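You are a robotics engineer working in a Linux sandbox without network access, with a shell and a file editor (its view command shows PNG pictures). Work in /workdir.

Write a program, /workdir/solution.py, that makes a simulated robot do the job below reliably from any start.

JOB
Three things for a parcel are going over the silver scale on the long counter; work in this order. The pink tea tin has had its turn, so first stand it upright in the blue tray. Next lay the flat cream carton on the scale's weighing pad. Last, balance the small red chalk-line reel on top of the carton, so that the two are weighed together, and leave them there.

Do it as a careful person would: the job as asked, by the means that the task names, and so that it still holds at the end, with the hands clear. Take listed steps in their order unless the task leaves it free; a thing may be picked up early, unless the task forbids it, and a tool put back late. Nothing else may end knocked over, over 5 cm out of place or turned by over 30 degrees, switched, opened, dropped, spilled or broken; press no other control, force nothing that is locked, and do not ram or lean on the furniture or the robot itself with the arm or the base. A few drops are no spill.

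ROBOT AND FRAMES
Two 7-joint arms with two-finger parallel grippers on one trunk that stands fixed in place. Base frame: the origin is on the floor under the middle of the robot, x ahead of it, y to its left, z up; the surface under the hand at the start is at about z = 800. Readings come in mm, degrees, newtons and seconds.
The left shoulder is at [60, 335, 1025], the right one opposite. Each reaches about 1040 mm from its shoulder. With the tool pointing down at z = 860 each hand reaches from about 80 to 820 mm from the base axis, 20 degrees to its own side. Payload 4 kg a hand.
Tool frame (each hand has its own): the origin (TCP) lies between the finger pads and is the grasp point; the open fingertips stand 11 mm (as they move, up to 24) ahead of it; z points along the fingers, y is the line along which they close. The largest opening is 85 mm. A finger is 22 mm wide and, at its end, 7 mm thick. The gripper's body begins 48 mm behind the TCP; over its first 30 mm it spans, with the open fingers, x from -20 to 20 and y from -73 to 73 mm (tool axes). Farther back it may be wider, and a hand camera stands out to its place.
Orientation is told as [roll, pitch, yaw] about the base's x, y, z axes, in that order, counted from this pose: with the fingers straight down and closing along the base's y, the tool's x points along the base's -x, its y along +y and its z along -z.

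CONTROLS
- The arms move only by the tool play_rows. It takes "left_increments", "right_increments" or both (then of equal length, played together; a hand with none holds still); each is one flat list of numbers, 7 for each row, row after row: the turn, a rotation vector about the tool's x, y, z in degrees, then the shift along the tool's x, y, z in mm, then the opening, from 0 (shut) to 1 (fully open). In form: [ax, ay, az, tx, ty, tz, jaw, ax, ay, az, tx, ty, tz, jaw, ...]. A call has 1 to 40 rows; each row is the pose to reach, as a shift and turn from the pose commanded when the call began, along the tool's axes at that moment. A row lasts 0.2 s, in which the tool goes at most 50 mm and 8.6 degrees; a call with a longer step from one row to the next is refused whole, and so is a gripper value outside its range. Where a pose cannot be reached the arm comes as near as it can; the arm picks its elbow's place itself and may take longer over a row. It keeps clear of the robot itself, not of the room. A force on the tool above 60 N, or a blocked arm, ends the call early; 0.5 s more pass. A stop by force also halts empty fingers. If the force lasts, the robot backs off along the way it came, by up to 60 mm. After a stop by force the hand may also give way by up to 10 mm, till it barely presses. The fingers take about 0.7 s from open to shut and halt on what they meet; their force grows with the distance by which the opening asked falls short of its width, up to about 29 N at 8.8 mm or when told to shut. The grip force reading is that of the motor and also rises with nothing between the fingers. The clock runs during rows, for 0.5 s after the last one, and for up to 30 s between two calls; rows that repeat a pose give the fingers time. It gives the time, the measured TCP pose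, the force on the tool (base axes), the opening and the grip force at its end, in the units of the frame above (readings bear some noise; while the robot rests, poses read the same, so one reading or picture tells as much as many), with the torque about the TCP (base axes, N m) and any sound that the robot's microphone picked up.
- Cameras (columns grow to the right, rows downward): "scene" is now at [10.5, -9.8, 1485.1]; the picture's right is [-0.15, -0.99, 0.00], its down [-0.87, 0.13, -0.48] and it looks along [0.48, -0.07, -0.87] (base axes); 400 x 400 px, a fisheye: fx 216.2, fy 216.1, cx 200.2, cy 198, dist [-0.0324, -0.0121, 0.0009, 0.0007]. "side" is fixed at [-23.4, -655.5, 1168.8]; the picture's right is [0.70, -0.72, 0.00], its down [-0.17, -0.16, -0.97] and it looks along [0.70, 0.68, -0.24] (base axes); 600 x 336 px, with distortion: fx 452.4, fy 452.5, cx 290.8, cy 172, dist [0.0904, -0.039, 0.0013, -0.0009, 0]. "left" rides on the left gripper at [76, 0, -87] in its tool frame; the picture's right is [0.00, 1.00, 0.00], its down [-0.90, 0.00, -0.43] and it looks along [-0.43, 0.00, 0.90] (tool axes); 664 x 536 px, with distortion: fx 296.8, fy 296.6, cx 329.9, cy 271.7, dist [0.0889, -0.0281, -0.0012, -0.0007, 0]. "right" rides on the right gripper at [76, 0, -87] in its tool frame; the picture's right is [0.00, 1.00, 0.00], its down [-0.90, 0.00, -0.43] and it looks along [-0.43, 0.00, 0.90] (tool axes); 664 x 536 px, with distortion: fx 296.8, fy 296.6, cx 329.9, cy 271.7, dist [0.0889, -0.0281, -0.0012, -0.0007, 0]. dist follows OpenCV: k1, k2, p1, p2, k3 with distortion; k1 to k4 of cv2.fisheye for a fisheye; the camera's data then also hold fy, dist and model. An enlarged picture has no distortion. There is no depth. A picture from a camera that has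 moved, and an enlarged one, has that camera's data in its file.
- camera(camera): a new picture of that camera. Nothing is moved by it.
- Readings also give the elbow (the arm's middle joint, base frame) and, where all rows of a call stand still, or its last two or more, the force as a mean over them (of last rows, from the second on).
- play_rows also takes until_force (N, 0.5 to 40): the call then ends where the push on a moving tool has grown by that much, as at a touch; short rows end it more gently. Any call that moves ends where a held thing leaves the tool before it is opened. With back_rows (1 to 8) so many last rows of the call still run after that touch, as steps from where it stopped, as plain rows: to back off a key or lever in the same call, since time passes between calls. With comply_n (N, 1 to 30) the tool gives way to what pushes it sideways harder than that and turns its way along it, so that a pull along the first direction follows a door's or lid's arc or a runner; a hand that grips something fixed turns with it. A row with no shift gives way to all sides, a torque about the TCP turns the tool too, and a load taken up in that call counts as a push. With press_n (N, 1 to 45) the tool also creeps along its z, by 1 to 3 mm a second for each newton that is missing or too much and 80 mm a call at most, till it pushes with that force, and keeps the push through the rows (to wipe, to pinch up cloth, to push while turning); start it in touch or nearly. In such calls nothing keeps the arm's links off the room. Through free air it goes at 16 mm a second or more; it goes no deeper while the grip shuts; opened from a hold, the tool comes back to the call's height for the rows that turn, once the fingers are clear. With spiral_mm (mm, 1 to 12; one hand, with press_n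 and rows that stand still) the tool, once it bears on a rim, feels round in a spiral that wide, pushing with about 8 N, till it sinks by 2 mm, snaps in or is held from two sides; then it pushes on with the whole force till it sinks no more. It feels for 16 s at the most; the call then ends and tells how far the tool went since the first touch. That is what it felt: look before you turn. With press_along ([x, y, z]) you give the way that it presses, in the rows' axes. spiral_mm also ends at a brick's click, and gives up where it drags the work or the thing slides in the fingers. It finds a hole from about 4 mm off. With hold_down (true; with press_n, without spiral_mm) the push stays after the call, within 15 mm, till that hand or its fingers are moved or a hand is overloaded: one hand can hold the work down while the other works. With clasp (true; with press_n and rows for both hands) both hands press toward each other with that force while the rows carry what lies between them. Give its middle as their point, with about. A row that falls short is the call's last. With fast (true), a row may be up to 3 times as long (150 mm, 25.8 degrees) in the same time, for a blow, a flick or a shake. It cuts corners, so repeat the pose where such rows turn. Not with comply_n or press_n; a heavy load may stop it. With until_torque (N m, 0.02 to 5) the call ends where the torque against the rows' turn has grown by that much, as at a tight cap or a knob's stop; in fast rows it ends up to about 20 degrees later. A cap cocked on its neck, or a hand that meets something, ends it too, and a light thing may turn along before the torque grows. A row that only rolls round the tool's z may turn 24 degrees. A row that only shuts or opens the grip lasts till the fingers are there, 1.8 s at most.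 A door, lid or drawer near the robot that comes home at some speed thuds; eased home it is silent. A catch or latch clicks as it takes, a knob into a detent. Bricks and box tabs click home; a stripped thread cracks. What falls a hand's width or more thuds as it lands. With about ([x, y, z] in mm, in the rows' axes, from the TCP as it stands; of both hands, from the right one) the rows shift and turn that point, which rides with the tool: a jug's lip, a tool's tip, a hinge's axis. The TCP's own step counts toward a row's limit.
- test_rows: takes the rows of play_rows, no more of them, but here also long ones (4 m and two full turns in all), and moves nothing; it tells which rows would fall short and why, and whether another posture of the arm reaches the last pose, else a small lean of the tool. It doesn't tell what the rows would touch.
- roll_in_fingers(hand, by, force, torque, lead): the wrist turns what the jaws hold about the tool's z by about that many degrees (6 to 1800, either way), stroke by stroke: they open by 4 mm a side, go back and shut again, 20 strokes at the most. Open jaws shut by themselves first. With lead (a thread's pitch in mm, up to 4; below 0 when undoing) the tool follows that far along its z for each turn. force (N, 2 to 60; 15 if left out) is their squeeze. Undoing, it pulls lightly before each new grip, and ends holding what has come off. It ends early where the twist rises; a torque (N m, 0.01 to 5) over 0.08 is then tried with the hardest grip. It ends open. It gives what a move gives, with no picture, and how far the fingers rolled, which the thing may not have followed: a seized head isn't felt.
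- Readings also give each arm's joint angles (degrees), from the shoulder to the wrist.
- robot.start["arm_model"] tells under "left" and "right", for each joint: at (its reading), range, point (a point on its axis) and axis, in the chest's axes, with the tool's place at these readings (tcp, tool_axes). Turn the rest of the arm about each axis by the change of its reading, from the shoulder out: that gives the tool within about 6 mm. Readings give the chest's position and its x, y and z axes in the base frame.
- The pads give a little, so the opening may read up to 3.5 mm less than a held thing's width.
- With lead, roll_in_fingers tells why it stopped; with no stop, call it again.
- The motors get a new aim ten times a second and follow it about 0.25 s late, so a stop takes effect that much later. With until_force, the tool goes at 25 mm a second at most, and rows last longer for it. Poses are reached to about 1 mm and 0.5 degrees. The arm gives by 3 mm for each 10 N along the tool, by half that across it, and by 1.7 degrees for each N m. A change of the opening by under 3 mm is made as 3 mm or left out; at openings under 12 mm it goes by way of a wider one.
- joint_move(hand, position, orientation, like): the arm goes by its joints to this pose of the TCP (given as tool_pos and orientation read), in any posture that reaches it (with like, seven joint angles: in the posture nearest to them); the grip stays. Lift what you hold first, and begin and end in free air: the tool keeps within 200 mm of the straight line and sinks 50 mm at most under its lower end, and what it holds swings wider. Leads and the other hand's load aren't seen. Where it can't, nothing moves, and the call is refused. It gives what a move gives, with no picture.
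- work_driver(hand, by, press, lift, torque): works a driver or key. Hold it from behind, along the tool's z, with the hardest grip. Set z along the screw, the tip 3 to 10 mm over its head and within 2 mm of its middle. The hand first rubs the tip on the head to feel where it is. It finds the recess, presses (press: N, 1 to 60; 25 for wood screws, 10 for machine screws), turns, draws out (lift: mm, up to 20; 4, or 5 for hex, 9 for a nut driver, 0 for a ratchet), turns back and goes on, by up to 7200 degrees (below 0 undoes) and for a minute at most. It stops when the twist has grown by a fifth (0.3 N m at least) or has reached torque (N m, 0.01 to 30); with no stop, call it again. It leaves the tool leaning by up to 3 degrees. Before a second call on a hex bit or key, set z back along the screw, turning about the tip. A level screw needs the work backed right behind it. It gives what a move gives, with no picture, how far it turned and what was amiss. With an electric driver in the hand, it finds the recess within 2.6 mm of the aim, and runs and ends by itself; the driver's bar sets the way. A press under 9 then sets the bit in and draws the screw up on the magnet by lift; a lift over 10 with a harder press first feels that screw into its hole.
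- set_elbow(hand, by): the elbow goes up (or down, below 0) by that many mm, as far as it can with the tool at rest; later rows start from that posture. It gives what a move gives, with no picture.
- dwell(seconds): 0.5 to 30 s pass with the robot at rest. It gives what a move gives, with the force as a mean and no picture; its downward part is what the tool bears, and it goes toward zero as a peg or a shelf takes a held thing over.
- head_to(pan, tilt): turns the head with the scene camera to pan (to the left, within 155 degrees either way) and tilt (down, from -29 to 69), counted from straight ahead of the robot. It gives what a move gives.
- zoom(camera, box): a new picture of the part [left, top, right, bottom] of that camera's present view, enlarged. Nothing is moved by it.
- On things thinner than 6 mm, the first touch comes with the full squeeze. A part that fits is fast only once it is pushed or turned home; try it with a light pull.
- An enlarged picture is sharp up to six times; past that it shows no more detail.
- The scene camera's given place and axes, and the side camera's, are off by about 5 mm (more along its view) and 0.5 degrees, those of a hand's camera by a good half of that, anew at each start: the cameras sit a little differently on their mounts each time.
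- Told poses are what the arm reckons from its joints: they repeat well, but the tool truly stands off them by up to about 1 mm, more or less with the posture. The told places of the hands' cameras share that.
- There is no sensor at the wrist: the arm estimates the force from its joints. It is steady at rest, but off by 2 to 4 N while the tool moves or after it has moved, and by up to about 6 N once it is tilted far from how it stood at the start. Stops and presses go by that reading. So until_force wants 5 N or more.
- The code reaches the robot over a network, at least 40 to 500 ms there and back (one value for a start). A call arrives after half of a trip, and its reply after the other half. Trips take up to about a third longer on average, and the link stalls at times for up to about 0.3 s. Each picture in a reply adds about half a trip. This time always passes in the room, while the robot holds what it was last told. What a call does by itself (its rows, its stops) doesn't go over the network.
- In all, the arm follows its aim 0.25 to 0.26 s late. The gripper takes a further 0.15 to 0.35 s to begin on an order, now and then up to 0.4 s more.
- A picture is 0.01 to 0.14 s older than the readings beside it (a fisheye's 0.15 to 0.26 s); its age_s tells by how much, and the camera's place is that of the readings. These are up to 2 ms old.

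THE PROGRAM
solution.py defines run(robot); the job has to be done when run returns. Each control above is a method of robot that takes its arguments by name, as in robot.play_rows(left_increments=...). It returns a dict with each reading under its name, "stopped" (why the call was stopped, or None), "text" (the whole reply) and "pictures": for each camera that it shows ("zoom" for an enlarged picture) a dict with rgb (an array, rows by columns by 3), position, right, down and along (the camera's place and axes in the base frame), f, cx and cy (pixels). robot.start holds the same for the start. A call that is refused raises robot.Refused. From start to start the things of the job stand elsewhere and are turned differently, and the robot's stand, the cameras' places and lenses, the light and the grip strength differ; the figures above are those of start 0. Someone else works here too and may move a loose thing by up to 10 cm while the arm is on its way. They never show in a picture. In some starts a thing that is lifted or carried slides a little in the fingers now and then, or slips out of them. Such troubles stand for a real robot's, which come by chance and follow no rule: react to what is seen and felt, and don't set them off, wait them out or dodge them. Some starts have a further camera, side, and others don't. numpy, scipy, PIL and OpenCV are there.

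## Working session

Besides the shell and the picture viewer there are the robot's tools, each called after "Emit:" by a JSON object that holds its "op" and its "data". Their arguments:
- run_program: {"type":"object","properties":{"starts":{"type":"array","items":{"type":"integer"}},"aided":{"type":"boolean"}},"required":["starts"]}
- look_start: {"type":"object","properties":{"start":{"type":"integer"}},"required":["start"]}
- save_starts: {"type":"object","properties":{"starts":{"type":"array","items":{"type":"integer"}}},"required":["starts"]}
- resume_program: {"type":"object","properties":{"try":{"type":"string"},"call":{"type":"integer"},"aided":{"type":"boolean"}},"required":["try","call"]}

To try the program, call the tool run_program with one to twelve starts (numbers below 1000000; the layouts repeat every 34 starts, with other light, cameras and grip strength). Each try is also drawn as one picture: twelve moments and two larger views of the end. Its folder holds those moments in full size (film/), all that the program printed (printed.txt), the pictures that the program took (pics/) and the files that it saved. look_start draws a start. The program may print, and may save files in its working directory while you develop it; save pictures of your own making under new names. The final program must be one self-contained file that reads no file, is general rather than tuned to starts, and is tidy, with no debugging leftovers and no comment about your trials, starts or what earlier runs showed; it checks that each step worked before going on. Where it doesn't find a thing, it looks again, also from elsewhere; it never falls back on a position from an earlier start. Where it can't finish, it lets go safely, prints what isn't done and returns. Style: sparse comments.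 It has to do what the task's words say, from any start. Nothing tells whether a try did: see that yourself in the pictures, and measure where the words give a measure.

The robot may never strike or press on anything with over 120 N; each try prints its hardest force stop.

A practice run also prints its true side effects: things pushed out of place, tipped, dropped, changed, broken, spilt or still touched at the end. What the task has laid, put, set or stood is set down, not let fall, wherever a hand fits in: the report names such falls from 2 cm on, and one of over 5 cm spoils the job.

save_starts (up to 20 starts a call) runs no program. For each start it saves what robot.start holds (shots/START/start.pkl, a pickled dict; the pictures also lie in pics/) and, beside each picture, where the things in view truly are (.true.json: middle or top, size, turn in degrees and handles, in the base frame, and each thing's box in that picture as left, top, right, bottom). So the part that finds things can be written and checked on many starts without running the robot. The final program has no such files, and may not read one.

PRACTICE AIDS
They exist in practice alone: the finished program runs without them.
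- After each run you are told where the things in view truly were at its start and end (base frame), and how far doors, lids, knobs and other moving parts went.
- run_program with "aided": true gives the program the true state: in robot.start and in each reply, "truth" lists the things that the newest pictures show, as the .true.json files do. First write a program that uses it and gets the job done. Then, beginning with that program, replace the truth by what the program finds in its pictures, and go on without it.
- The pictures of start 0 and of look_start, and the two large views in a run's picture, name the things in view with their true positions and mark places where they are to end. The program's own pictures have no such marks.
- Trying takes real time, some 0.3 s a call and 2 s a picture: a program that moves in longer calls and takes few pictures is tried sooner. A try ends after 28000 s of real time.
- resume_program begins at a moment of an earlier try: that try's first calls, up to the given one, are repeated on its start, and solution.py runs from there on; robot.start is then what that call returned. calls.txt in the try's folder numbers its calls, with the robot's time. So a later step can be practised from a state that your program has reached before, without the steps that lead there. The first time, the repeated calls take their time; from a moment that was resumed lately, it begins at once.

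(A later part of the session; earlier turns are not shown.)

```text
cam right chalk line reel over
go right [498.  106.  856.1] err [ 0.2 -0.6 -0.7] 0.3 None [1.4, -0.5, -0.6] 40.1 17.8 [54.4, 52.0, 21.9, 62.7, -18.6, 68.3, 56.5] 77.0
grip 56 56.4 0.0 [1.9, -2.2, -1.0] 78.5
go right [498. 106. 960.] err [-0.4 -1.   0.3] 0.4 None [0.9, 0.9, -2.9] 56.4 0.1 [54.5, 47.1, 24.1, 52.7, -17.3, 82.7, 54.6] 79.8
cam right chalk line reel done

start 11: the program ran to its end; ended at 91 s after 55 calls; force stops 0; side effects: none; picture: runs/004_start11/film.png
truly, at the start (base frame, mm): tea tin middle [498.0, 46.0, 874.0], turned -90.0 degrees; parts tray middle [447.0, 282.0, 820.0], turned -150.0 degrees; small carton middle [572.0, -128.0, 809.0], turned 109.0 degrees; parts scale pan top [498.0, 46.0, 818.0], turned -90.0 degrees; chalk line reel middle [417.0, -180.0, 813.0], turned -141.0 degrees; lid middle [498.0, 46.0, 925.0], turned -90.0 degrees; parts scale tare button middle [394.0, -9.0, 819.0], slid to -0.0 (shut 0.0, open 2.0); parts scale middle [480.0, 46.0, 809.0], turned -90.0 degrees; concealed hinge arm middle [462.0, 328.0, 811.0], turned to -0.0 degrees (shut 0.0, open 100.0); disc sander switch middle [426.0, -470.0, 871.0], slid to 0.0 (shut 0.0, open 12.0); concealed hinge middle [504.0, 350.0, 810.0], turned -152.0 degrees; disc sander middle [423.0, -464.0, 856.0], turned -58.0 degrees
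truly, at the end (base frame, mm): tea tin middle [401.0, 257.0, 860.0], turned -91.0 degrees; parts tray middle [447.0, 282.0, 820.0], turned -150.0 degrees; small carton middle [498.0, 47.0, 827.0], turned 89.0 degrees; parts scale pan top [498.0, 46.0, 818.0], turned -90.0 degrees; chalk line reel middle [498.0, 46.0, 849.0], turned -89.0 degrees; parts scale middle [480.0, 46.0, 809.0], turned -90.0 degrees; parts scale tare button middle [394.0, -9.0, 819.0], slid to -0.0 (shut 0.0, open 2.0); lid middle [401.0, 257.0, 911.0], turned -91.0 degrees; concealed hinge arm middle [462.0, 328.0, 811.0], turned to -0.0 degrees (shut 0.0, open 100.0); water level tube middle [784.0, 27.0, 808.0]; concealed hinge middle [504.0, 350.0, 810.0], turned -152.0 degrees; rubbing stone middle [722.0, 301.0, 810.0], turned -35.0 degrees; wad of brown packing middle [570.0, 700.0, 870.0], turned -90.0 degrees
truly, parts that move: parts scale tare button slides from 0 (shut) to 2 (open) mm: -0 at the start, -0 to -0 on the way, -0 at the end; concealed hinge arm turns from 0 (shut) to 100 (open) degrees: -0 at the start, -0 to -0 on the way, -0 at the end; disc sander switch slides from 0 (shut) to 12 (open) mm: 0 at the start, 0 to 0 on the way, 0 at the end; right middle base cupboard door turns from 0 (shut) to 100 (open) degrees: 0 at the start, 0 to 0 on the way, 0 at the end
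, 0.4] 85.2 0.0 [16.3, 35.4, -9.5, 65.8, 5.4, 79.1, 83.7] 41.7
cam right small carton high
grip 76 76.4 0.0 [-1.2, 0.1, 0.9] 44.0
go right [ 572. -128.  880.] err [-0.1 -0.7 -0.2] 0.2 None [-0.4, -0.5, 1.2] 76.4 0.0 [16.9, 41.5, -7.9, 77.8, 5.8, 61.3, 83.3] 45.7
cam right small carton low
go right [ 572.  -128.   822.3] err [-0.1  0.7 -0.2] 0.4 None [-0.8, 0.3, 1.1] 76.4 0.0 [17.4, 45.9, -7.4, 81.1, 6.9, 53.7, 82.1] 49.6
grip 54 59.2 15.1 [-0.8, -0.2, 0.5] 51.9
go right [ 572.  -128.   858.3] err [-0.8 -0.3 -0.1] 0.5 None [-0.5, 0.1, -0.9] 59.2 15.4 [16.6, 43.0, -8.4, 79.4, 6.6, 58.3, 83.2] 53.6
cam right small carton held
go right [498.   46.  858.3] err [ 1.1  0.1 -0.7] 0.4 None [-0.1, -0.4, -1.6] 59.2 15.1 [39.5, 45.9, -2.1, 72.9, 2.0, 61.1, 47.8] 56.7
cam right small carton over
go right [498.   46.  834.3] err [0.2 0.9 6.1] 0.3 stopped in row 12 (right hand): the force on the tool changed by as much as was asked; the [-1.6, 0.4, 1.3] 59.2 15.2 [39.5, 47.1, -2.3, 73.8, 2.1, 59.0, 47.7] 60.7
grip 76 76.4 0.0 [-1.5, 0.4, 0.8] 62.5
go right [498.  46. 960.] err [ 0.3 -1.4  0.6] 0.5 None [-1.6, 0.4, 0.6] 76.4 0.1 [38.5, 40.0, -3.6, 64.3, 2.1, 75.4, 48.6] 64.0
cam right small carton done
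go right [ 417. -180. 1000.] err [-0.1  0.   0.3] 0.2 None [-2.3, 1.0, 0.4] 76.4 0.1 [29.2, 13.5, 8.2, 99.8, -2.1, 67.0, 18.6] 67.2
cam right chalk line reel high
grip 56 56.4 0.2 [-1.9, 0.6, 0.6] 69.8
go right [ 417. -180.  880.] err [0.1 0.2 0. ] 0.3 None [-0.6, 0.0, 0.9] 56.4 0.1 [29.0, 23.1, 8.7, 112.2, -5.2, 45.1, 21.8] 71.5
cam right chalk line reel low
go right [ 417.  -180.   826.1] err [ 0.3  0.  -0.4] 0.3 None [-1.8, 0.0, 1.2] 56.4 0.0 [28.2, 29.2, 7.6, 115.6, -6.3, 35.5, 22.4] 75.2
grip 34 40.4 15.9 [-1.9, -0.1, 1.2] 77.3
go right [ 417.  -180.   880.1] err [-0.6 -0.6  0.5] 0.2 None [-1.1, 0.6, -0.8] 40.4 16.0 [28.8, 22.8, 8.3, 112.3, -4.5, 45.0, 21.2] 79.3
cam right chalk line reel held
go right [498.   46.  880.1] err [ 1.   0.2 -1.4] 0.4 None [-1.7, -0.4, 0.0] 40.4 16.4 [38.1, 45.0, -4.8, 70.6, 3.9, 64.9, 46.7] 82.8
cam right chalk line reel over
go right [498.   46.  856.1] err [ 0.  -0.3  6.4] 0.4 stopped in row 12 (right hand): the force on the tool changed by as much as was asked; the [-0.7, -0.3, 1.9] 40.0 16.0 [38.1, 45.5, -4.9, 72.8, 4.3, 61.6, 46.7] 86.8
grip 56 56.4 0.1 [-1.0, -0.3, 1.4] 88.5
go right [498.  46. 960.] err [ 0.3 -0.4  0. ] 0.3 None [-0.4, -0.2, 1.0] 56.4 0.0 [37.7, 40.5, -5.6, 63.6, 3.8, 76.0, 46.7] 90.1
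cam right chalk line reel done

start 13: the program ran to its end; ended at 69 s after 59 calls; force stops 0; side effects: none; picture: runs/004_start13/film.png
truly, at the start (base frame, mm): tea tin middle [448.0, 89.0, 874.0], turned -90.0 degrees; parts tray middle [339.0, 342.0, 820.0], turned -75.0 degrees; small carton middle [645.0, -253.0, 809.0], turned 46.0 degrees; parts scale pan top [448.0, 89.0, 818.0], turned -90.0 degrees; chalk line reel middle [439.0, -61.0, 813.0], turned -98.0 degrees; lid middle [448.0, 89.0, 925.0], turned -90.0 degrees; parts scale tare button middle [344.0, 34.0, 819.0], slid to -0.0 (shut 0.0, open 2.0); concealed hinge arm middle [298.0, 368.0, 811.0], turned to -0.0 degrees (shut 0.0, open 100.0); parts scale middle [430.0, 89.0, 809.0], turned -90.0 degrees; concealed hinge middle [287.0, 414.0, 810.0], turned -76.0 degrees; disc sander switch middle [376.0, -420.0, 871.0], slid to 0.0 (shut 0.0, open 12.0); disc sander middle [373.0, -414.0, 856.0], turned -58.0 degrees
truly, at the end (base frame, mm): tea tin middle [352.0, 291.0, 860.0], turned -95.0 degrees; parts tray middle [339.0, 342.0, 820.0], turned -75.0 degrees; small carton middle [449.0, 89.0, 827.0], turned 90.0 degrees; parts scale pan top [448.0, 89.0, 818.0], turned -90.0 degrees; chalk line reel middle [448.0, 89.0, 849.0], turned -90.0 degrees; parts scale middle [430.0, 89.0, 809.0], turned -90.0 degrees; parts scale tare button middle [344.0, 34.0, 819.0], slid to -0.0 (shut 0.0, open 2.0); lid middle [352.0, 291.0, 911.0], turned -95.0 degrees; water level tube middle [734.0, 77.0, 808.0]; concealed hinge arm middle [298.0, 368.0, 811.0], turned to -0.0 degrees (shut 0.0, open 100.0); rubbing stone middle [672.0, 343.0, 810.0], turned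 -35.0 degrees; concealed hinge middle [287.0, 414.0, 810.0], turned -76.0 degrees; flat foam wrapper middle [668.0, 293.0, 1505.0]; wad of brown packing middle [520.0, 750.0, 870.0], turned -90.0 degrees
truly, parts that move: parts scale tare button slides from 0 (shut) to 2 (open) mm: -0 at the start, -0 to -0 on the way, -0 at the end; concealed hinge arm turns from 0 (shut) to 100 (open) degrees: -0 at the start, -0 to -0 on the way, -0 at the end; disc sander switch slides from 0 (shut) to 12 (open) mm: 0 at the start, 0 to 0 on the way, 0 at the end
1.9] 35.9
grip 54 59.2 15.1 [0.5, 0.8, 1.9] 37.4
go right [ 645.  -253.   858.3] err [0.3 0.  0.7] 0.1 None [3.0, 1.1, -1.8] 59.2 14.8 [27.5, 52.0, 42.3, 70.6, -34.4, 69.7, 61.2] 38.6
cam right small carton held
go right [448.   89.  858.3] err [ 1.4  0.1 -1.3] 0.3 None [1.2, -0.8, -1.0] 59.2 15.4 [63.9, 47.8, 32.6, 75.3, -26.1, 64.2, 61.1] 42.4
cam right small carton over
go right [448.   89.  834.3] err [ 0.7  0.6 15. ] 0.3 stopped in row 7 (right hand): the force on the tool changed by as much as was asked; the  [1.5, 0.6, -0.6] 59.2 15.0 [64.3, 48.5, 33.4, 75.7, -27.4, 63.7, 61.9] 44.4
grip 76 76.4 0.1 [1.3, 0.6, -0.6] 46.0
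go right [448.  89. 960.] err [ 0.2  0.8 -0.7] 0.2 None [1.9, -0.7, -0.7] 76.4 0.2 [64.4, 42.3, 36.1, 66.2, -24.1, 78.7, 59.1] 47.9
cam right small carton done
go right [ 439.  -61. 1000.] err [-0.4 -0.7  0.5] 0.4 None [1.9, 0.0, -1.1] 76.4 0.1 [62.5, 26.3, 41.7, 86.9, -17.9, 73.4, 63.4] 49.5
cam right chalk line reel high
grip 56 56.4 0.1 [2.0, -0.4, -1.6] 51.9
go right [439. -61. 880.] err [-1.5  0.  -0.5] 0.4 None [1.6, 0.7, 0.0] 56.8 0.0 [59.5, 34.7, 37.2, 98.0, -24.6, 56.0, 68.7] 53.2
   moved chalk line reel [415.0, -105.0, 813.0] [412.0, -110.0, 813.0] -99.0 0
cam right chalk line reel low
go right [ 412. -110.  880.] err [-0.1  0.4 -0.1] 0.3 None [3.3, 0.9, -0.2] 56.4 0.0 [58.4, 29.0, 37.6, 108.1, -22.7, 50.3, 71.7] 54.2
cam right chalk line reel low
go right [ 404. -126.  880.] err [ 0.4 -0.2  0.1] 0.1 None [1.9, 1.3, -0.5] 56.4 0.0 [58.9, 27.7, 39.7, 110.8, -23.1, 49.4, 72.8] 55.1
cam right chalk line reel low
go right [ 404.  -126.   826.1] err [ 0.   0.1 -0. ] 0.4 None [2.7, 0.6, 1.4] 56.4 0.1 [54.6, 33.5, 34.3, 113.6, -28.0, 41.7, 76.8] 57.9
grip 34 40.0 20.6 [2.7, 0.5, 1.4] 59.5
go right [ 404.  -126.   880.1] err [-0.9 -0.2  0.2] 0.3 None [1.6, 0.3, -2.1] 40.0 20.0 [59.2, 27.5, 39.6, 111.0, -22.7, 49.2, 72.4] 61.0
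cam right chalk line reel held
go right [448.   89.  880.1] err [ 1.9  0.2 -0.6] 0.4 None [1.1, -0.3, -0.9] 40.0 20.3 [64.2, 46.7, 34.0, 73.2, -26.0, 68.1, 60.9] 63.5
cam right chalk line reel over
go right [448.   89.  856.1] err [0.4 0.3 6. ] 0.3 stopped in row 12 (right hand): the force on the tool changed by as much as was asked; the [1.5, 0.1, 0.3] 40.0 20.4 [64.3, 47.4, 33.2, 75.2, -26.3, 64.9, 61.2] 66.6
grip 56 56.4 0.0 [1.4, 0.2, 0.1] 68.0
go right [448.  89. 960.] err [-0.4 -1.   0.1] 0.2 None [2.6, 1.0, -0.5] 56.4 0.1 [64.1, 41.8, 35.0, 66.6, -23.2, 78.3, 58.3] 69.1
cam right chalk line reel done

start 15: the program crashed; ended at 78 s after 59 calls; force stops 0; side effects: hinge tray was pushed out of place; packing wad was pushed out of place; picture: runs/004_start15/film.png
truly, at the start (base frame, mm): tea tin middle [498.0, 234.0, 874.0], turned -90.0 degrees; parts tray middle [480.0, 454.0, 820.0], turned 0.0 degrees; small carton middle [534.0, 77.0, 809.0], turned 11.0 degrees; parts scale pan top [498.0, 234.0, 818.0], turned -90.0 degrees; chalk line reel middle [374.0, -55.0, 813.0], turned -109.0 degrees; lid middle [498.0, 234.0, 925.0], turned -90.0 degrees; concealed hinge middle [397.0, 423.0, 810.0], turned -2.0 degrees; parts scale tare button middle [394.0, 179.0, 819.0], slid to -0.0 (shut 0.0, open 2.0); concealed hinge arm middle [444.0, 422.0, 811.0], turned to -0.0 degrees (shut 0.0, open 100.0); parts scale middle [480.0, 234.0, 809.0], turned -90.0 degrees
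truly, at the end (base frame, mm): tea tin middle [500.0, 535.0, 856.0], turned -129.0 degrees; parts tray middle [451.0, 671.0, 820.0], turned 2.0 degrees; small carton middle [510.0, 187.0, 827.0], turned 66.0 degrees; parts scale pan top [498.0, 234.0, 818.0], turned -90.0 degrees; chalk line reel middle [456.0, -45.0, 813.0], turned -171.0 degrees; parts scale tare button middle [394.0, 179.0, 819.0], slid to -0.0 (shut 0.0, open 2.0); parts scale middle [480.0, 234.0, 809.0], turned -90.0 degrees; lid middle [500.0, 535.0, 907.0], turned -129.0 degrees; water level tube middle [784.0, 77.0, 808.0]; concealed hinge arm middle [417.0, 637.0, 811.0], turned to -0.0 degrees (shut 0.0, open 100.0); concealed hinge middle [369.0, 636.0, 810.0], turned 0.0 degrees; disc sander middle [423.0, -414.0, 856.0], turned -58.0 degrees
truly, parts that move: parts scale tare button slides from 0 (shut) to 2 (open) mm: -0 at the start, -0 to -0 on the way, -0 at the end; concealed hinge arm turns from 0 (shut) to 100 (open) degrees: -0 at the start, -0 to -0 on the way, -0 at the end; disc sander switch slides from 0 (shut) to 12 (open) mm: 0 at the start, 0 to 0 on the way, 0 at the end; right middle base cupboard door turns from 0 (shut) to 100 (open) degrees: 0 at the start, 0 to 0 on the way, 0 at the end
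] 58.2
go right [498. 234. 960.] err [  10.7  -47.7 -102.7] 23.7 None [-0.4, -2.0, -0.6] 76.3 0.0 [34.9, 81.6, -99.7, 35.6, -87.0, -102.4, 175.4] 59.1
cam right small carton done
go right [ 374.  -55. 1000.] err [ 0.3 -0.7 -1.1] 0.6 None [0.8, -1.3, -0.1] 76.3 0.1 [-2.4, 60.9, -106.6, 93.8, -120.4, -102.3, 152.0] 61.9
cam right chalk line reel high
grip 56 56.4 0.0 [1.1, -1.2, -0.2] 63.8
go right [374. -55. 880.] err [0.3 0.  0. ] 0.1 None [0.0, -2.0, -0.4] 56.4 0.1 [-2.2, 70.6, -98.0, 104.9, -110.7, -92.5, 146.6] 65.1
   moved chalk line reel [391.0, -101.0, 813.0] [402.0, -131.0, 813.0] -107.0 0
cam right chalk line reel low
go right [ 402. -131.  880.] err [-0.7 -0.3  0.6] 0.5 None [-0.2, 0.5, -0.3] 56.4 0.1 [-14.6, 72.1, -101.2, 108.7, -111.0, -94.2, 156.2] 66.9
cam right chalk line reel low
go right [ 404. -137.  880.] err [ 0.5  0.4 -0.6] 0.3 None [0.0, -0.6, -0.5] 56.4 0.0 [-15.0, 72.4, -101.6, 109.3, -110.2, -94.8, 156.1] 68.3
cam right chalk line reel low
go right [ 404.  -137.   826.1] err [-0.1 -0.2 -0.3] 0.2 None [0.3, -2.8, 0.4] 56.4 0.1 [-15.0, 77.5, -96.8, 112.7, -104.1, -91.2, 154.5] 71.6
grip 34 40.0 30.6 [0.3, -2.6, 0.5] 73.3
go right [ 404.  -137.   880.1] err [-0.5  0.1  0.3] 0.2 None [0.5, -3.2, -2.5] 40.0 29.8 [-15.3, 72.1, -101.4, 109.3, -110.6, -94.3, 156.7] 75.1
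cam right chalk line reel held
go right [498.  234.  880.1] err [ -56.6 -225.    -0.4] 10.6 stopped in row 7 (right hand): the held thing left the tool; the commanded pose is now the [0.2, -3.2, -0.3] 34.0 0.2 [6.1, 73.9, -95.3, 85.2, -106.2, -96.9, 166.3] 77.4
cam right chalk line reel over
Traceback (most recent call last):
  File "solution.py", line 40, in run
    try: job(b)
         ~~~^^^
  File "solution.py", line 92, in job
    b.go('right',np.array([pan[0],pan[1],z+base-800-6]),R,step=2,until_force=5)
    ~~~~^^^^^^^^^^^^^^^^^^^^^^^^^^^^^^^^^^^^^^^^^^^^^^^^^^^^^^^^^^^^^^^^^^^^^^^
  File "solution.py", line 23, in go
    rep=s.r.play_rows(**{h+'_increments':s.rows(h,p,R,step,turn,s.jaw[h])},**kw); s.note(rep)
Refused: increments must be a list of 7 to 280 entries

start 18: the program ran to its end; ended at 78 s after 55 calls; force stops 0; side effects: none; picture: runs/004_start18/film.png
truly, at the start (base frame, mm): tea tin middle [548.0, 189.0, 874.0], turned -90.0 degrees; parts tray middle [530.0, 409.0, 820.0], turned 0.0 degrees; small carton middle [613.0, 15.0, 809.0], turned -17.0 degrees; chalk line reel middle [486.0, -158.0, 813.0], turned -118.0 degrees; lid middle [548.0, 189.0, 925.0], turned -90.0 degrees; concealed hinge middle [447.0, 378.0, 810.0], turned -2.0 degrees; concealed hinge arm middle [494.0, 377.0, 811.0], turned to -0.0 degrees (shut 0.0, open 100.0); parts scale middle [530.0, 189.0, 809.0], turned -90.0 degrees; parts scale tare button middle [444.0, 134.0, 819.0], slid to -0.0 (shut 0.0, open 2.0)
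truly, at the end (base frame, mm): tea tin middle [582.0, 410.0, 860.0], turned -109.0 degrees; parts tray middle [530.0, 409.0, 820.0], turned 0.0 degrees; small carton middle [548.0, 189.0, 827.0], turned -90.0 degrees; parts scale pan top [548.0, 189.0, 818.0], turned -90.0 degrees; chalk line reel middle [547.0, 188.0, 849.0], turned -90.0 degrees; parts scale middle [530.0, 189.0, 809.0], turned -90.0 degrees; parts scale tare button middle [444.0, 134.0, 819.0], slid to -0.0 (shut 0.0, open 2.0); concealed hinge arm middle [494.0, 377.0, 811.0], turned to -0.0 degrees (shut 0.0, open 100.0); lid middle [582.0, 410.0, 911.0], turned -109.0 degrees; concealed hinge middle [447.0, 378.0, 810.0], turned -2.0 degrees; water level tube middle [834.0, 77.0, 808.0]; rubbing stone middle [772.0, 443.0, 810.0], turned -35.0 degrees
truly, parts that move: concealed hinge arm turns from 0 (shut) to 100 (open) degrees: -0 at the start, -0 to -0 on the way, -0 at the end; parts scale tare button slides from 0 (shut) to 2 (open) mm: -0 at the start, -0 to -0 on the way, -0 at the end; disc sander switch slides from 0 (shut) to 12 (open) mm: 0 at the start, 0 to 0 on the way, 0 at the end; right middle base cupboard door turns from 0 (shut) to 100 (open) degrees: 0 at the start, 0 to 0 on the way, 0 at the end
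[36.5, 54.1, 20.4, 30.1, -16.8, 97.4, 136.9] 33.9
cam right small carton high
grip 76 76.4 0.0 [0.4, 0.8, -0.1] 35.6
go right [613.  15. 880.] err [0.3 0.1 0.4] 0.3 None [-0.9, 1.2, 0.1] 76.4 0.1 [39.0, 56.0, 20.3, 48.6, -17.4, 77.8, 139.3] 36.8
cam right small carton low
go right [613.   15.  822.3] err [ 0.   0.  -1.2] 0.2 None [-0.9, 1.1, 0.6] 76.4 0.2 [39.1, 59.2, 18.9, 52.9, -17.1, 70.4, 139.9] 40.2
grip 54 58.8 24.7 [0.1, 0.9, 0.6] 42.4
go right [613.   15.  858.3] err [0.  0.5 0.1] 0.2 None [-1.0, 0.4, -0.8] 58.8 25.0 [38.9, 56.7, 18.7, 51.1, -16.1, 74.1, 139.2] 43.8
cam right small carton held
go right [548.  189.  858.3] err [-0.1 -0.6 -0.4] 0.2 None [-0.2, 0.7, -0.7] 58.8 25.1 [50.9, 70.9, 29.5, 19.4, -27.8, 92.0, 48.7] 47.0
cam right small carton over
go right [548.  189.  834.3] err [ 0.2 -0.3  5.5] 0.4 stopped in row 12 (right hand): the force on the tool changed by as much as was asked; the [0.0, 0.9, 1.0] 58.8 25.0 [51.2, 71.5, 29.1, 21.7, -27.7, 89.4, 48.8] 50.4
grip 76 76.0 0.0 [-0.4, 1.0, 0.8] 51.8
go right [548. 189. 960.] err [ -1.5  -1.4 -50.7] 0.6 None [0.2, 1.5, -1.0] 76.0 0.0 [47.5, 73.5, 31.9, 2.0, -31.2, 104.6, 43.5] 54.0
cam right small carton done
go right [ 486. -158. 1000.] err [ 1.6 -0.5 -0.6] 0.5 None [-0.6, 0.8, 1.1] 76.0 0.0 [50.2, 26.6, 44.0, 87.4, -19.4, 73.8, 58.4] 57.5
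cam right chalk line reel high
grip 56 56.0 0.0 [-0.5, 1.3, 0.9] 59.4
go right [ 486. -158.  880.] err [-0.1  0.2 -0.3] 0.4 None [-0.1, 0.6, 0.6] 56.0 0.1 [47.7, 34.8, 39.6, 98.9, -25.8, 56.1, 63.9] 60.7
cam right chalk line reel low
go right [ 486.  -158.   826.1] err [0.9 0.3 0.7] 0.2 None [-1.5, 1.7, 1.7] 56.0 0.1 [45.7, 39.4, 36.6, 102.4, -30.5, 48.2, 67.8] 63.7
grip 34 40.0 35.8 [-0.8, 0.8, 1.0] 65.4
go right [ 486.  -158.   880.1] err [-0.2  0.4  0.1] 0.3 None [-0.5, 2.0, -0.5] 40.0 35.9 [48.3, 34.6, 40.4, 99.6, -26.6, 55.5, 64.3] 67.0
cam right chalk line reel held
go right [548.  189.  880.1] err [-1.1 -0.6 -1.1] 0.1 None [-1.1, 1.1, -1.5] 40.0 35.6 [49.8, 71.2, 28.8, 14.2, -27.2, 96.3, 46.9] 71.0
cam right chalk line reel over
go right [548.  189.  856.1] err [-0.1  0.9  6.9] 0.0 stopped in row 12 (right hand): the force on the tool changed by as much as was asked; the [-0.7, 1.3, 0.3] 40.0 35.2 [50.3, 71.5, 28.5, 16.7, -26.9, 93.7, 47.6] 74.3
grip 56 56.0 0.0 [-0.5, 1.8, 0.3] 75.8
go right [548. 189. 960.] err [ -1.   -1.3 -54.6] 0.1 None [-0.7, 1.3, -0.3] 56.0 0.0 [47.1, 74.0, 28.1, 1.4, -27.9, 104.6, 43.6] 77.6
cam right chalk line reel done

start 19: the program ran to its end; ended at 74 s after 55 calls; force stops 0; side effects: none; picture: runs/004_start19/film.png
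truly, at the start (base frame, mm): tea tin middle [498.0, -11.0, 874.0], turned -90.0 degrees; parts tray middle [471.0, 260.0, 820.0], turned -141.0 degrees; small carton middle [447.0, -209.0, 809.0], turned 89.0 degrees; parts scale pan top [498.0, -11.0, 818.0], turned -90.0 degrees; chalk line reel middle [373.0, -216.0, 813.0], turned -80.0 degrees; lid middle [498.0, -11.0, 925.0], turned -90.0 degrees; concealed hinge arm middle [478.0, 307.0, 811.0], turned to -0.0 degrees (shut 0.0, open 100.0); parts scale middle [480.0, -11.0, 809.0], turned -90.0 degrees; parts scale tare button middle [394.0, -66.0, 819.0], slid to -0.0 (shut 0.0, open 2.0); concealed hinge middle [516.0, 336.0, 810.0], turned -142.0 degrees; rubbing stone middle [722.0, 243.0, 810.0], turned -35.0 degrees; disc sander switch middle [426.0, -520.0, 871.0], slid to 0.0 (shut 0.0, open 12.0); disc sander middle [423.0, -514.0, 856.0], turned -58.0 degrees
truly, at the end (base frame, mm): tea tin middle [431.0, 227.0, 860.0], turned -90.0 degrees; parts tray middle [471.0, 260.0, 820.0], turned -141.0 degrees; small carton middle [498.0, -11.0, 827.0], turned 90.0 degrees; parts scale pan top [498.0, -11.0, 818.0], turned -90.0 degrees; chalk line reel middle [499.0, -11.0, 849.0], turned -90.0 degrees; parts scale middle [480.0, -11.0, 809.0], turned -90.0 degrees; parts scale tare button middle [394.0, -66.0, 819.0], slid to -0.0 (shut 0.0, open 2.0); lid middle [431.0, 227.0, 911.0], turned -90.0 degrees; water level tube middle [784.0, -23.0, 808.0]; concealed hinge arm middle [478.0, 307.0, 811.0], turned to -0.0 degrees (shut 0.0, open 100.0); rubbing stone middle [722.0, 243.0, 810.0], turned -35.0 degrees; concealed hinge middle [516.0, 336.0, 810.0], turned -142.0 degrees; wad of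 brown packing middle [570.0, 650.0, 870.0], turned -90.0 degrees
truly, parts that move: concealed hinge arm turns from 0 (shut) to 100 (open) degrees: -0 at the start, -0 to -0 on the way, -0 at the end; parts scale tare button slides from 0 (shut) to 2 (open) mm: -0 at the start, -0 to -0 on the way, -0 at the end; disc sander switch slides from 0 (shut) to 12 (open) mm: 0 at the start, 0 to 0 on the way, 0 at the end; right middle base cupboard door turns from 0 (shut) to 100 (open) degrees: 0 at the start, 0 to 0 on the way, 0 at the end
-0.2, 1.5, -1.4] 85.2 0.0 [17.6, 16.0, 1.2, 96.5, -0.9, 67.7, 72.8] 33.8
cam right small carton high
grip 76 76.4 0.1 [-0.1, 1.4, -1.3] 35.6
go right [ 447. -209.  880.] err [ 0.3 -0.2 -0.9] 0.1 None [0.4, 1.1, -0.1] 76.4 0.1 [19.3, 25.1, 2.8, 108.7, -1.5, 46.3, 73.4] 36.9
cam right small carton low
go right [ 447.  -209.   822.3] err [ 0.   0.2 -0.3] 0.1 None [0.2, 1.5, 0.2] 76.4 0.0 [18.7, 31.2, 2.1, 112.3, -1.6, 36.5, 73.4] 40.2
grip 54 59.2 13.1 [-0.3, 1.3, 0.1] 41.7
go right [ 447.  -209.   858.3] err [0.1 0.  0.1] 0.2 None [0.2, -0.3, -2.8] 59.2 13.5 [18.6, 27.1, 1.9, 110.2, -1.1, 42.6, 73.0] 43.0
cam right small carton held
go right [498.  -11.  858.3] err [ 0.8 -0.2 -0.3] 0.2 None [0.3, -0.3, -0.7] 59.2 13.2 [37.0, 41.6, 2.2, 81.5, -2.0, 57.0, 55.7] 45.7
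cam right small carton over
go right [498.  -11.  834.3] err [0.4 0.2 6.1] 0.2 stopped in row 12 (right hand): the force on the tool changed by as much as was asked; the [0.7, 0.3, 0.6] 59.2 13.6 [37.1, 42.8, 2.1, 82.9, -1.8, 54.2, 55.4] 49.0
grip 76 76.4 0.0 [0.5, 0.0, 0.5] 50.7
go right [498. -11. 960.] err [-0.3 -1.   0.6] 0.2 None [0.9, 0.1, -0.5] 76.4 0.1 [36.7, 35.0, 1.4, 73.3, -0.8, 71.5, 54.6] 52.0
cam right small carton done
go right [ 373. -216. 1000.] err [-0.6  0.5  0.5] 0.4 None [0.8, 0.1, -1.3] 76.4 0.1 [20.4, 6.6, 0.7, 108.4, -0.3, 65.1, 80.2] 54.5
cam right chalk line reel high
grip 56 56.4 0.1 [-0.1, -0.2, -0.9] 56.2
go right [ 373. -216.  880.] err [ 0.3 -0.6 -0.4] 0.3 None [0.2, -0.4, 0.1] 56.4 0.0 [22.3, 17.5, 3.2, 121.4, -1.4, 41.2, 81.6] 57.7
cam right chalk line reel low
go right [ 373.  -216.   826.1] err [ 0.8 -0.3  0.4] 0.2 None [1.4, 0.3, 0.2] 56.4 0.0 [21.3, 24.5, 2.1, 125.2, -1.7, 30.3, 82.3] 60.9
grip 34 40.0 17.1 [1.0, 0.2, 0.4] 63.3
go right [ 373.  -216.   880.1] err [-1.  -0.1  0.8] 0.2 None [0.9, 0.0, -2.1] 40.0 16.8 [21.4, 17.1, 2.0, 121.6, -0.9, 41.1, 81.3] 65.0
cam right chalk line reel held
go right [498.  -11.  880.1] err [ 1.2 -0.1 -1.8] 0.2 None [0.1, -0.4, -1.6] 40.0 16.9 [38.2, 40.2, 4.0, 80.1, -2.8, 60.0, 56.2] 67.9
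cam right chalk line reel over
go right [498.  -11.  856.1] err [1.2 0.  6.3] 0.2 stopped in row 11 (right hand): the force on the tool changed by as much as was asked; the [0.1, 0.3, 0.2] 40.0 16.6 [38.0, 41.2, 3.8, 81.4, -2.8, 57.5, 56.2] 71.2
grip 56 56.4 0.1 [0.4, 0.5, -0.2] 72.7
go right [498. -11. 960.] err [-0.3 -0.4  0.2] 0.2 None [-0.6, 0.7, -1.5] 56.4 0.0 [37.7, 35.1, 3.3, 73.2, -1.9, 71.7, 55.4] 74.0
cam right chalk line reel done

start 22: the program ran to its end; ended at 74 s after 55 calls; force stops 0; side effects: none; picture: runs/004_start22/film.png
truly, at the start (base frame, mm): tea tin middle [448.0, 94.0, 874.0], turned -90.0 degrees; parts tray middle [430.0, 314.0, 820.0], turned 0.0 degrees; small carton middle [532.0, -89.0, 809.0], turned 178.0 degrees; parts scale pan top [448.0, 94.0, 818.0], turned -90.0 degrees; chalk line reel middle [399.0, -231.0, 813.0], turned 4.0 degrees; lid middle [448.0, 94.0, 925.0], turned -90.0 degrees; concealed hinge arm middle [394.0, 282.0, 811.0], turned to -0.0 degrees (shut 0.0, open 100.0); concealed hinge middle [347.0, 283.0, 810.0], turned -2.0 degrees; parts scale middle [430.0, 94.0, 809.0], turned -90.0 degrees; parts scale tare button middle [344.0, 39.0, 819.0], slid to -0.0 (shut 0.0, open 2.0); rubbing stone middle [672.0, 349.0, 810.0], turned -35.0 degrees
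truly, at the end (base frame, mm): tea tin middle [481.0, 315.0, 860.0], turned -97.0 degrees; parts tray middle [430.0, 314.0, 820.0], turned 0.0 degrees; small carton middle [447.0, 93.0, 827.0], turned 90.0 degrees; parts scale pan top [448.0, 94.0, 818.0], turned -90.0 degrees; chalk line reel middle [448.0, 94.0, 849.0], turned -90.0 degrees; parts scale middle [430.0, 94.0, 809.0], turned -90.0 degrees; parts scale tare button middle [344.0, 39.0, 819.0], slid to -0.0 (shut 0.0, open 2.0); lid middle [481.0, 315.0, 911.0], turned -97.0 degrees; concealed hinge arm middle [394.0, 282.0, 811.0], turned to -0.0 degrees (shut 0.0, open 100.0); concealed hinge middle [347.0, 283.0, 810.0], turned -2.0 degrees; water level tube middle [734.0, 27.0, 808.0]; rubbing stone middle [672.0, 349.0, 810.0], turned -35.0 degrees; wad of brown packing middle [520.0, 700.0, 870.0], turned -90.0 degrees
truly, parts that move: concealed hinge arm turns from 0 (shut) to 100 (open) degrees: -0 at the start, -0 to -0 on the way, -0 at the end; parts scale tare button slides from 0 (shut) to 2 (open) mm: -0 at the start, -0 to -0 on the way, -0 at the end; disc sander switch slides from 0 (shut) to 12 (open) mm: 0 at the start, 0 to 0 on the way, 0 at the end; right middle base cupboard door turns from 0 (shut) to 100 (open) degrees: 0 at the start, 0 to 0 on the way, 0 at the end
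.2 0.1 [31.9, 32.2, 8.8, 71.0, -4.7, 77.3, 154.6] 34.2
cam right small carton high
grip 76 76.3 0.0 [0.6, 0.7, 0.1] 35.7
go right [532. -89. 880.] err [0.6 0.8 0.2] 0.1 None [0.4, 0.6, 2.2] 76.3 0.0 [31.6, 38.6, 8.0, 83.1, -5.8, 58.7, 155.5] 37.1
cam right small carton low
go right [532.  -89.  822.3] err [-0.5  0.3 -0.6] 0.1 None [0.1, 1.5, 2.7] 76.3 0.1 [30.8, 43.1, 6.5, 86.8, -5.7, 50.4, 155.5] 40.3
grip 54 58.9 18.6 [-0.4, 1.0, 1.6] 42.1
go right [532.  -89.  858.3] err [ 0.2 -0.5 -0. ] 0.1 None [-0.5, -0.2, -3.0] 58.9 18.9 [31.4, 40.1, 7.7, 84.8, -6.0, 55.5, 155.8] 43.5
cam right small carton held
go right [448.   94.  858.3] err [ 1.2 -0.4  0.6] 0.1 None [-0.2, -1.3, -1.4] 58.9 18.3 [62.6, 47.5, 29.7, 74.3, -24.0, 64.3, 59.4] 46.8
cam right small carton over
go right [448.   94.  834.3] err [-0.3  0.4  6. ] 0.1 stopped in row 12 (right hand): the force on the tool changed by as much as was asked; the [-0.7, 0.3, 2.4] 58.9 18.6 [62.4, 48.7, 28.8, 75.4, -24.3, 61.9, 59.7] 50.0
grip 76 76.0 0.0 [-0.8, 0.2, 2.2] 51.4
go right [448.  94. 960.] err [-0.1 -0.9  0.5] 0.1 None [0.7, -1.0, -1.2] 76.0 0.1 [62.6, 41.6, 31.4, 65.5, -20.7, 78.0, 56.5] 52.6
cam right small carton done
go right [ 399. -231. 1000.] err [-1.4  0.8 -0.8] 0.3 None [0.0, 1.2, 0.4] 76.0 0.0 [30.6, 9.1, 16.9, 105.9, -3.0, 65.7, 171.3] 56.1
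cam right chalk line reel high
grip 56 56.4 0.1 [-0.8, 0.8, -0.3] 57.6
go right [ 399. -231.  880.] err [ 0.4 -0.6  0.2] 0.2 None [-0.9, -0.7, 0.2] 56.4 0.0 [26.8, 19.6, 13.9, 118.3, -6.9, 42.8, 175.2] 58.8
cam right chalk line reel low
go right [ 399.  -231.   826.1] err [ 0.6  0.7 -0.2] 0.3 None [-0.4, -1.0, 2.5] 56.4 0.0 [11.4, 26.6, -6.2, 121.5, 5.1, 32.1, 163.0] 61.8
grip 34 40.0 24.8 [0.1, -1.1, 1.9] 63.1
go right [ 399.  -231.   880.1] err [-0.4  0.4  0.1] 0.2 None [-0.3, -0.1, -1.7] 40.0 23.9 [7.1, 20.1, -11.5, 117.8, 5.8, 42.5, 161.7] 64.7
cam right chalk line reel held
go right [448.   94.  880.1] err [-0.4 -0.2 -1.1] 0.2 None [-0.7, -0.7, -0.7] 40.0 24.1 [53.7, 44.0, 11.9, 72.8, -9.1, 64.0, 49.1] 68.6
cam right chalk line reel over
go right [448.   94.  856.1] err [ 0.2 -0.3  6.4] 0.2 stopped in row 10 (right hand): the force on the tool changed by as much as was asked; the [0.0, 1.1, 1.1] 40.0 24.9 [53.5, 45.2, 11.6, 73.7, -9.1, 61.9, 49.2] 71.4
grip 56 56.1 0.2 [0.1, 0.5, 1.1] 72.7
go right [448.  94. 960.] err [-0.2  0.5  0.1] 0.2 None [-0.7, 1.1, -0.1] 56.1 0.0 [53.1, 40.0, 11.4, 64.6, -7.3, 76.1, 47.6] 73.9
cam right chalk line reel done

start 24: the program ran to its end; ended at 101 s after 59 calls; force stops 0; side effects: none; picture: runs/004_start24/film.png
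truly, at the start (base frame, mm): tea tin middle [548.0, 60.0, 874.0], turned -90.0 degrees; parts tray middle [530.0, 280.0, 820.0], turned 0.0 degrees; small carton middle [769.0, -248.0, 809.0], turned -46.0 degrees; parts scale pan top [548.0, 60.0, 818.0], turned -90.0 degrees; chalk line reel middle [448.0, -247.0, 813.0], turned 84.0 degrees; lid middle [548.0, 60.0, 925.0], turned -90.0 degrees; concealed hinge middle [447.0, 249.0, 810.0], turned -2.0 degrees; concealed hinge arm middle [494.0, 248.0, 811.0], turned to -0.0 degrees (shut 0.0, open 100.0); disc sander switch middle [476.0, -470.0, 871.0], slid to 0.0 (shut 0.0, open 12.0); parts scale tare button middle [444.0, 5.0, 819.0], slid to -0.0 (shut 0.0, open 2.0); parts scale middle [530.0, 60.0, 809.0], turned -90.0 degrees; disc sander middle [473.0, -464.0, 856.0], turned -58.0 degrees
truly, at the end (base frame, mm): tea tin middle [582.0, 280.0, 860.0], turned -94.0 degrees; parts tray middle [530.0, 280.0, 820.0], turned 0.0 degrees; small carton middle [548.0, 60.0, 827.0], turned -90.0 degrees; parts scale pan top [548.0, 60.0, 818.0], turned -90.0 degrees; chalk line reel middle [548.0, 60.0, 849.0], turned 90.0 degrees; parts scale middle [530.0, 60.0, 809.0], turned -90.0 degrees; parts scale tare button middle [444.0, 5.0, 819.0], slid to -0.0 (shut 0.0, open 2.0); lid middle [582.0, 280.0, 911.0], turned -94.0 degrees; concealed hinge arm middle [494.0, 248.0, 811.0], turned to -0.0 degrees (shut 0.0, open 100.0); concealed hinge middle [447.0, 249.0, 810.0], turned -2.0 degrees; water level tube middle [834.0, 27.0, 808.0]; rubbing stone middle [772.0, 315.0, 810.0], turned -35.0 degrees
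truly, parts that move: concealed hinge arm turns from 0 (shut) to 100 (open) degrees: -0 at the start, -0 to -0 on the way, -0 at the end; disc sander switch slides from 0 (shut) to 12 (open) mm: 0 at the start, 0 to 0 on the way, 0 at the end; parts scale tare button slides from 0 (shut) to 2 (open) mm: -0 at the start, -0 to -0 on the way, -0 at the end; right middle base cupboard door turns from 0 (shut) to 100 (open) degrees: 0 at the start, 0 to 0 on the way, 0 at the end
  1.1 -1.1] 0.4 None [-0.5, 0.5, 0.2] 76.4 0.1 [10.2, 50.3, 6.9, 59.3, -5.2, 70.5, 129.9] 51.0
cam right small carton low
go right [ 670. -254.  880.] err [ 0.2 -0.4  0.4] 0.2 None [-0.1, 0.4, -0.4] 76.4 0.1 [9.8, 49.3, 6.5, 61.0, -5.4, 69.9, 130.3] 52.8
cam right small carton low
go right [ 670.  -254.   822.3] err [-0.6 -0.3 -1.3] 0.2 None [-0.1, 0.4, 2.8] 76.4 0.1 [10.3, 53.1, 7.4, 64.8, -6.8, 62.7, 131.2] 56.8
grip 54 58.8 18.0 [-0.1, 0.3, 2.7] 59.2
go right [ 670.  -254.   858.3] err [ 0.2  0.4 -0.2] 0.4 None [0.1, 0.2, -0.8] 59.6 0.5 [10.5, 50.8, 7.4, 62.4, -5.8, 67.3, 130.4] 61.0
cam right small carton held
go right [548.   60.  858.3] err [0.3 0.  0.8] 0.3 None [0.2, 0.0, 0.1] 58.8 16.4 [46.5, 52.7, 18.6, 59.6, -15.7, 70.0, 60.8] 65.3
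cam right small carton over
go right [548.   60.  834.3] err [ 0.6  0.1 12.8] 0.3 stopped in row 9 (right hand): the force on the tool changed by as much as was asked; the  [-0.3, -0.2, 2.9] 58.8 16.9 [46.3, 53.2, 18.1, 60.9, -15.9, 67.9, 60.7] 68.8
grip 76 76.4 0.0 [0.2, 0.1, 2.2] 70.6
go right [548.  60. 960.] err [ 0.2 -0.5  0.1] 0.2 None [-0.2, 0.4, 0.8] 76.4 0.1 [45.2, 48.2, 17.9, 49.3, -13.4, 84.1, 58.2] 72.2
cam right small carton done
go right [ 448. -247. 1000.] err [-0.8 -0.1  0.8] 0.2 None [-0.5, 1.6, 2.2] 76.4 0.1 [31.5, 15.0, 25.0, 98.8, -6.6, 67.7, 79.2] 75.7
cam right chalk line reel high
grip 56 56.4 0.1 [-0.7, 1.5, 2.2] 78.6
go right [ 448. -247.  880.] err [ 0.8  0.3 -0.8] 0.3 None [-1.2, -0.8, 1.9] 56.4 0.0 [29.2, 24.9, 23.6, 111.0, -13.6, 46.5, 85.9] 80.4
cam right chalk line reel low
go right [ 448.  -247.   826.1] err [ 0.2 -0.4  1.3] 0.4 None [0.7, 0.6, 1.2] 56.4 0.0 [26.3, 30.5, 20.1, 114.5, -16.9, 37.4, 88.8] 84.2
grip 34 40.0 19.2 [1.5, 0.2, 0.8] 86.8
go right [ 448.  -247.   880.1] err [ 0.3 -0.1 -0.1] 0.1 None [0.7, 0.0, -2.6] 40.0 18.6 [28.3, 24.8, 22.2, 110.7, -12.5, 46.9, 84.8] 88.8
cam right chalk line reel held
go right [548.   60.  880.1] err [ 0.3  0.2 -0.8] 0.4 None [-0.3, -0.2, 0.0] 40.0 19.0 [47.1, 51.5, 19.8, 58.4, -15.8, 72.3, 60.2] 93.0
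cam right chalk line reel over
go right [548.   60.  856.1] err [-0.1  0.2  7.1] 0.1 stopped in row 11 (right hand): the force on the tool changed by as much as was asked; the [0.4, 0.1, 2.1] 40.0 18.8 [46.7, 52.4, 19.1, 59.5, -15.9, 70.5, 60.8] 97.0
grip 56 56.4 0.0 [0.3, 0.1, 1.6] 98.7
go right [548.  60. 960.] err [0.2 0.  0.4] 0.1 None [-0.4, 1.2, 0.1] 56.4 0.0 [45.6, 48.2, 18.8, 49.4, -14.0, 84.1, 58.7] 100.5
cam right chalk line reel done
```

```bash
cd /workdir; grep -H moved runs/004_*/printed.txt | cut -c10-120; head -42 runs/004_start15/printed.txt | grep -v ^cam | cut -c1-190; grep -h -A3 'grip 60' runs/004_*/printed.txt | grep 'grip 60' | tr '\n' ';'; grep -h -B1 'grip 85' runs/004_*/printed.txt | grep ^go | cut -c1-70
```

```text
start13/printed.txt:   moved chalk line reel [415.0, -105.0, 813.0] [412.0, -110.0, 813.0] -99.0 0
start15/printed.txt:   moved chalk line reel [391.0, -101.0, 813.0] [402.0, -131.0, 813.0] -107.0 0
start24/printed.txt:   moved small carton [765.0, -248.0, 809.0] [677.0, -254.0, 809.0] -46.0 0
go left [ 450  300 1200] err [0.2 0.  0.3] 0.4 None [-1.4, 0.2, 0.5] 85.2 0.1 [53.9, 21.9, 81.5, 66.7, -22.6, 108.1, -175.5] 2.6
go right [ 470 -130 1200] err [-0.3 -0.9  0.2] 0.2 None [-0.6, -0.7, -0.8] 85.2 0.1 [29.7, 21.6, 7.4, 51.1, -2.7, 107.5, 141.4] 4.7
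go right [ 498.  124. 1000.] err [ 1.3  0.1 -0.1] 0.4 None [-1.2, -2.2, 0.1] 85.2 0.0 [17.6, 39.0, -4.9, 100.5, -89.2, 57.3, 135.5] 8.8
go right [498. 150. 888.] err [0.  0.6 1. ] 0.3 None [0.4, -1.8, -0.4] 85.2 0.1 [19.3, 52.7, -6.8, 99.9, -98.2, 55.2, 151.6] 10.5
go right [498. 220. 888.] err [-0.9  0.  -1.1] 0.5 None [0.4, -3.5, 1.0] 85.2 0.1 [25.8, 55.1, -8.4, 92.8, -100.7, 49.5, 146.8] 14.4
grip 60 73.6 35.4 [0.8, -3.5, 1.3] 16.5
go right [498. 220. 924.] err [-0.3  0.4 -0.3] 0.3 None [0.3, -2.7, -2.7] 73.6 14.8 [25.7, 51.0, -8.5, 93.0, -98.6, 49.1, 142.8] 18.3
go right [526.2 441.3 924. ] err [ 1.3 -0.5 -1.4] 0.4 None [-0.9, -1.3, -2.4] 73.6 34.6 [57.2, 60.8, 3.3, 66.4, -145.0, 18.2, 147.7] 21.6
go right [514.5 549.2 924. ] err [-0.  -0.1  0.9] 0.3 None [0.5, -1.2, -2.7] 73.6 34.8 [70.7, 75.6, 17.8, 31.5, -147.1, -10.2, 126.2] 24.1
go right [514.5 549.2 886. ] err [ 0.2  0.9 11.6] 0.5 None [0.0, -5.3, 6.5] 73.6 35.3 [71.9, 78.3, 22.8, 31.6, -146.0, -7.8, 120.1] 26.4
go right [514.5 549.2 866. ] err [-0.5  1.8 31.5] 0.6 stopped in row 6 (right hand): the force on the tool changed by as much as was asked; the  [0.0, -0.7, -1.0] 73.6 34.6 [71.8, 78.3, 22.3
grip 85 85.2 0.6 [-0.4, -0.6, -1.6] 30.0
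go right [471.8 494.5 896.1] err [-0.5  0.2  1.3] 0.3 None [0.4, -1.3, -0.4] 85.2 0.0 [86.4, 72.1, 46.3, 59.9, -151.4, 9.0, 106.1] 31.9
go right [ 471.8  494.5 1046.1] err [ 0.8 -0.6 -0.4] 0.2 None [0.3, -1.5, 0.7] 85.2 0.0 [75.5, 55.5, 18.9, 54.9, -138.5, -7.1, 120.2] 34.0
go left [ 400  480 1200] err [ 0.5 -0.8 -0.1] 0.2 None [-1.7, -0.9, 0.9] 85.2 0.1 [30.9, 18.5, 82.7, 70.1, -19.1, 106.6, -164.2] 36.9
go right [ 534.   77. 1000.] err [-2.  -0.5  0.2] 0.3 None [1.4, -3.2, 0.6] 85.2 0.0 [30.2, 50.3, -32.5, 42.4, -155.7, -91.8, 139.3] 40.2
grip 76 76.0 0.1 [1.3, -3.0, 0.6] 42.2
go right [534.  77. 880.] err [ 1.2 -1.   0.4] 0.4 None [-0.9, -1.7, 0.5] 76.0 0.1 [28.2, 54.8, -31.2, 56.5, -153.7, -74.9, 135.9] 43.7
go right [534.   77.  822.3] err [-0.6  0.6 -0.1] 0.2 None [-0.2, -2.7, 0.7] 76.0 0.0 [27.5, 58.5, -31.5, 60.7, -151.5, -67.8, 134.0] 47.3
grip 54 58.8 20.2 [0.0, -2.4, 1.2] 49.3
go right [534.   77.  858.3] err [-0.1  0.1 -0.2] 0.4 None [0.8, -1.5, -2.7] 58.8 19.7 [27.6, 55.9, -31.6, 58.8, -153.0, -71.6, 135.7] 51.3
go right [498.  234.  858.3] err [ 11.5 -49.6  -0.8] 25.0 None [0.1, -0.8, -0.7] 58.8 19.3 [34.6, 77.4, -84.3, 35.2, -101.8, -97.2, 175.1] 54.9
go right [498.  234.  834.3] err [ 11.  -48.1  21.7] 24.0 None [0.0, -1.7, -0.5] 58.8 19.1 [34.7, 81.0, -97.2, 35.7, -89.3, -101.4, 175.1] 56.7
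grip 76 76.3 0.0 [-0.3, -1.6, 0.3] 58.2
go right [498. 234. 960.] err [  10.7  -47.7 -102.7] 23.7 None [-0.4, -2.0, -0.6] 76.3 0.0 [34.9, 81.6, -99.7, 35.6, -87.0, -102.4, 175.4] 59.1
grip 60 73.6 26.5 [-1.9, 2.0, 4.2] 17.3;grip 60 73.6 34.3 [3.1, -0.8, 0.5] 12.5;grip 60 73.6 35.4 [0.8, -3.5, 1.3] 16.5;grip 60 73.6 40.7 [-2.0, 2.2, 0.4] 13.3;grip 60 73.6 28.9 [0.7, 0.3, 0.9] 14.3;grip 60 73.5 25.6 [-2.2, -0.2, 1.6] 16.0;grip 60 73.5 30.9 [0.2, -2.1, 0.8] 12.8;grip 60 73.6 32.0 [0.7, 2.9, 0.4] 19.7;grip 60 73.6 26.4 [-0.1, 2.2, -0.2] 17.7;grip 60 73.6 27.1 [1.4, -3.2, -0.7] 13.5;grip 60 73.6 30.4 [0.1, -1.4, 2.0] 13.4;grip 60 73.5 30.5 [-0.8, -1.8, -1.2] 14.3;go right [401.8 242.  866. ] err [ 0.4 -0.1  8.5] 0.1 stopped in row 9
go right [351.2 277.8 866. ] err [-0.1  0.9  8. ] 0.2 stopped in row 1
go right [514.5 549.2 866. ] err [-0.5  1.8 31.5] 0.6 stopped in row 6
go right [577.4 395.8 866. ] err [0.5 1.2 8.2] 0.4 stopped in row 11 (
go right [430.6 213.3 866. ] err [ 0.  -0.6 12.7] 0.4 stopped in row 7
go right [486.1 274.5 866. ] err [-0.5  0.6  7.8] 0.1 stopped in row 9
go right [480.1 300.1 866. ] err [0.7 1.3 8.3] 0.4 stopped in row 11 (
go right [581.1 266.  866. ] err [-0.2  0.6  7.5] 0.2 stopped in row 9
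go right [499.7 242.  866. ] err [-0.2  0.1  7.8] 0.2 stopped in row 1
go right [528.9 342.3 866. ] err [ 0.8  0.8 12.9] 0.5 stopped in row 8
go right [424.5 262.5 866. ] err [-0.2  0.   8.7] 0.2 stopped in row 9
go right [460.7 313.1 866. ] err [-0.5  0.5  7.9] 0.3 stopped in row 9
```

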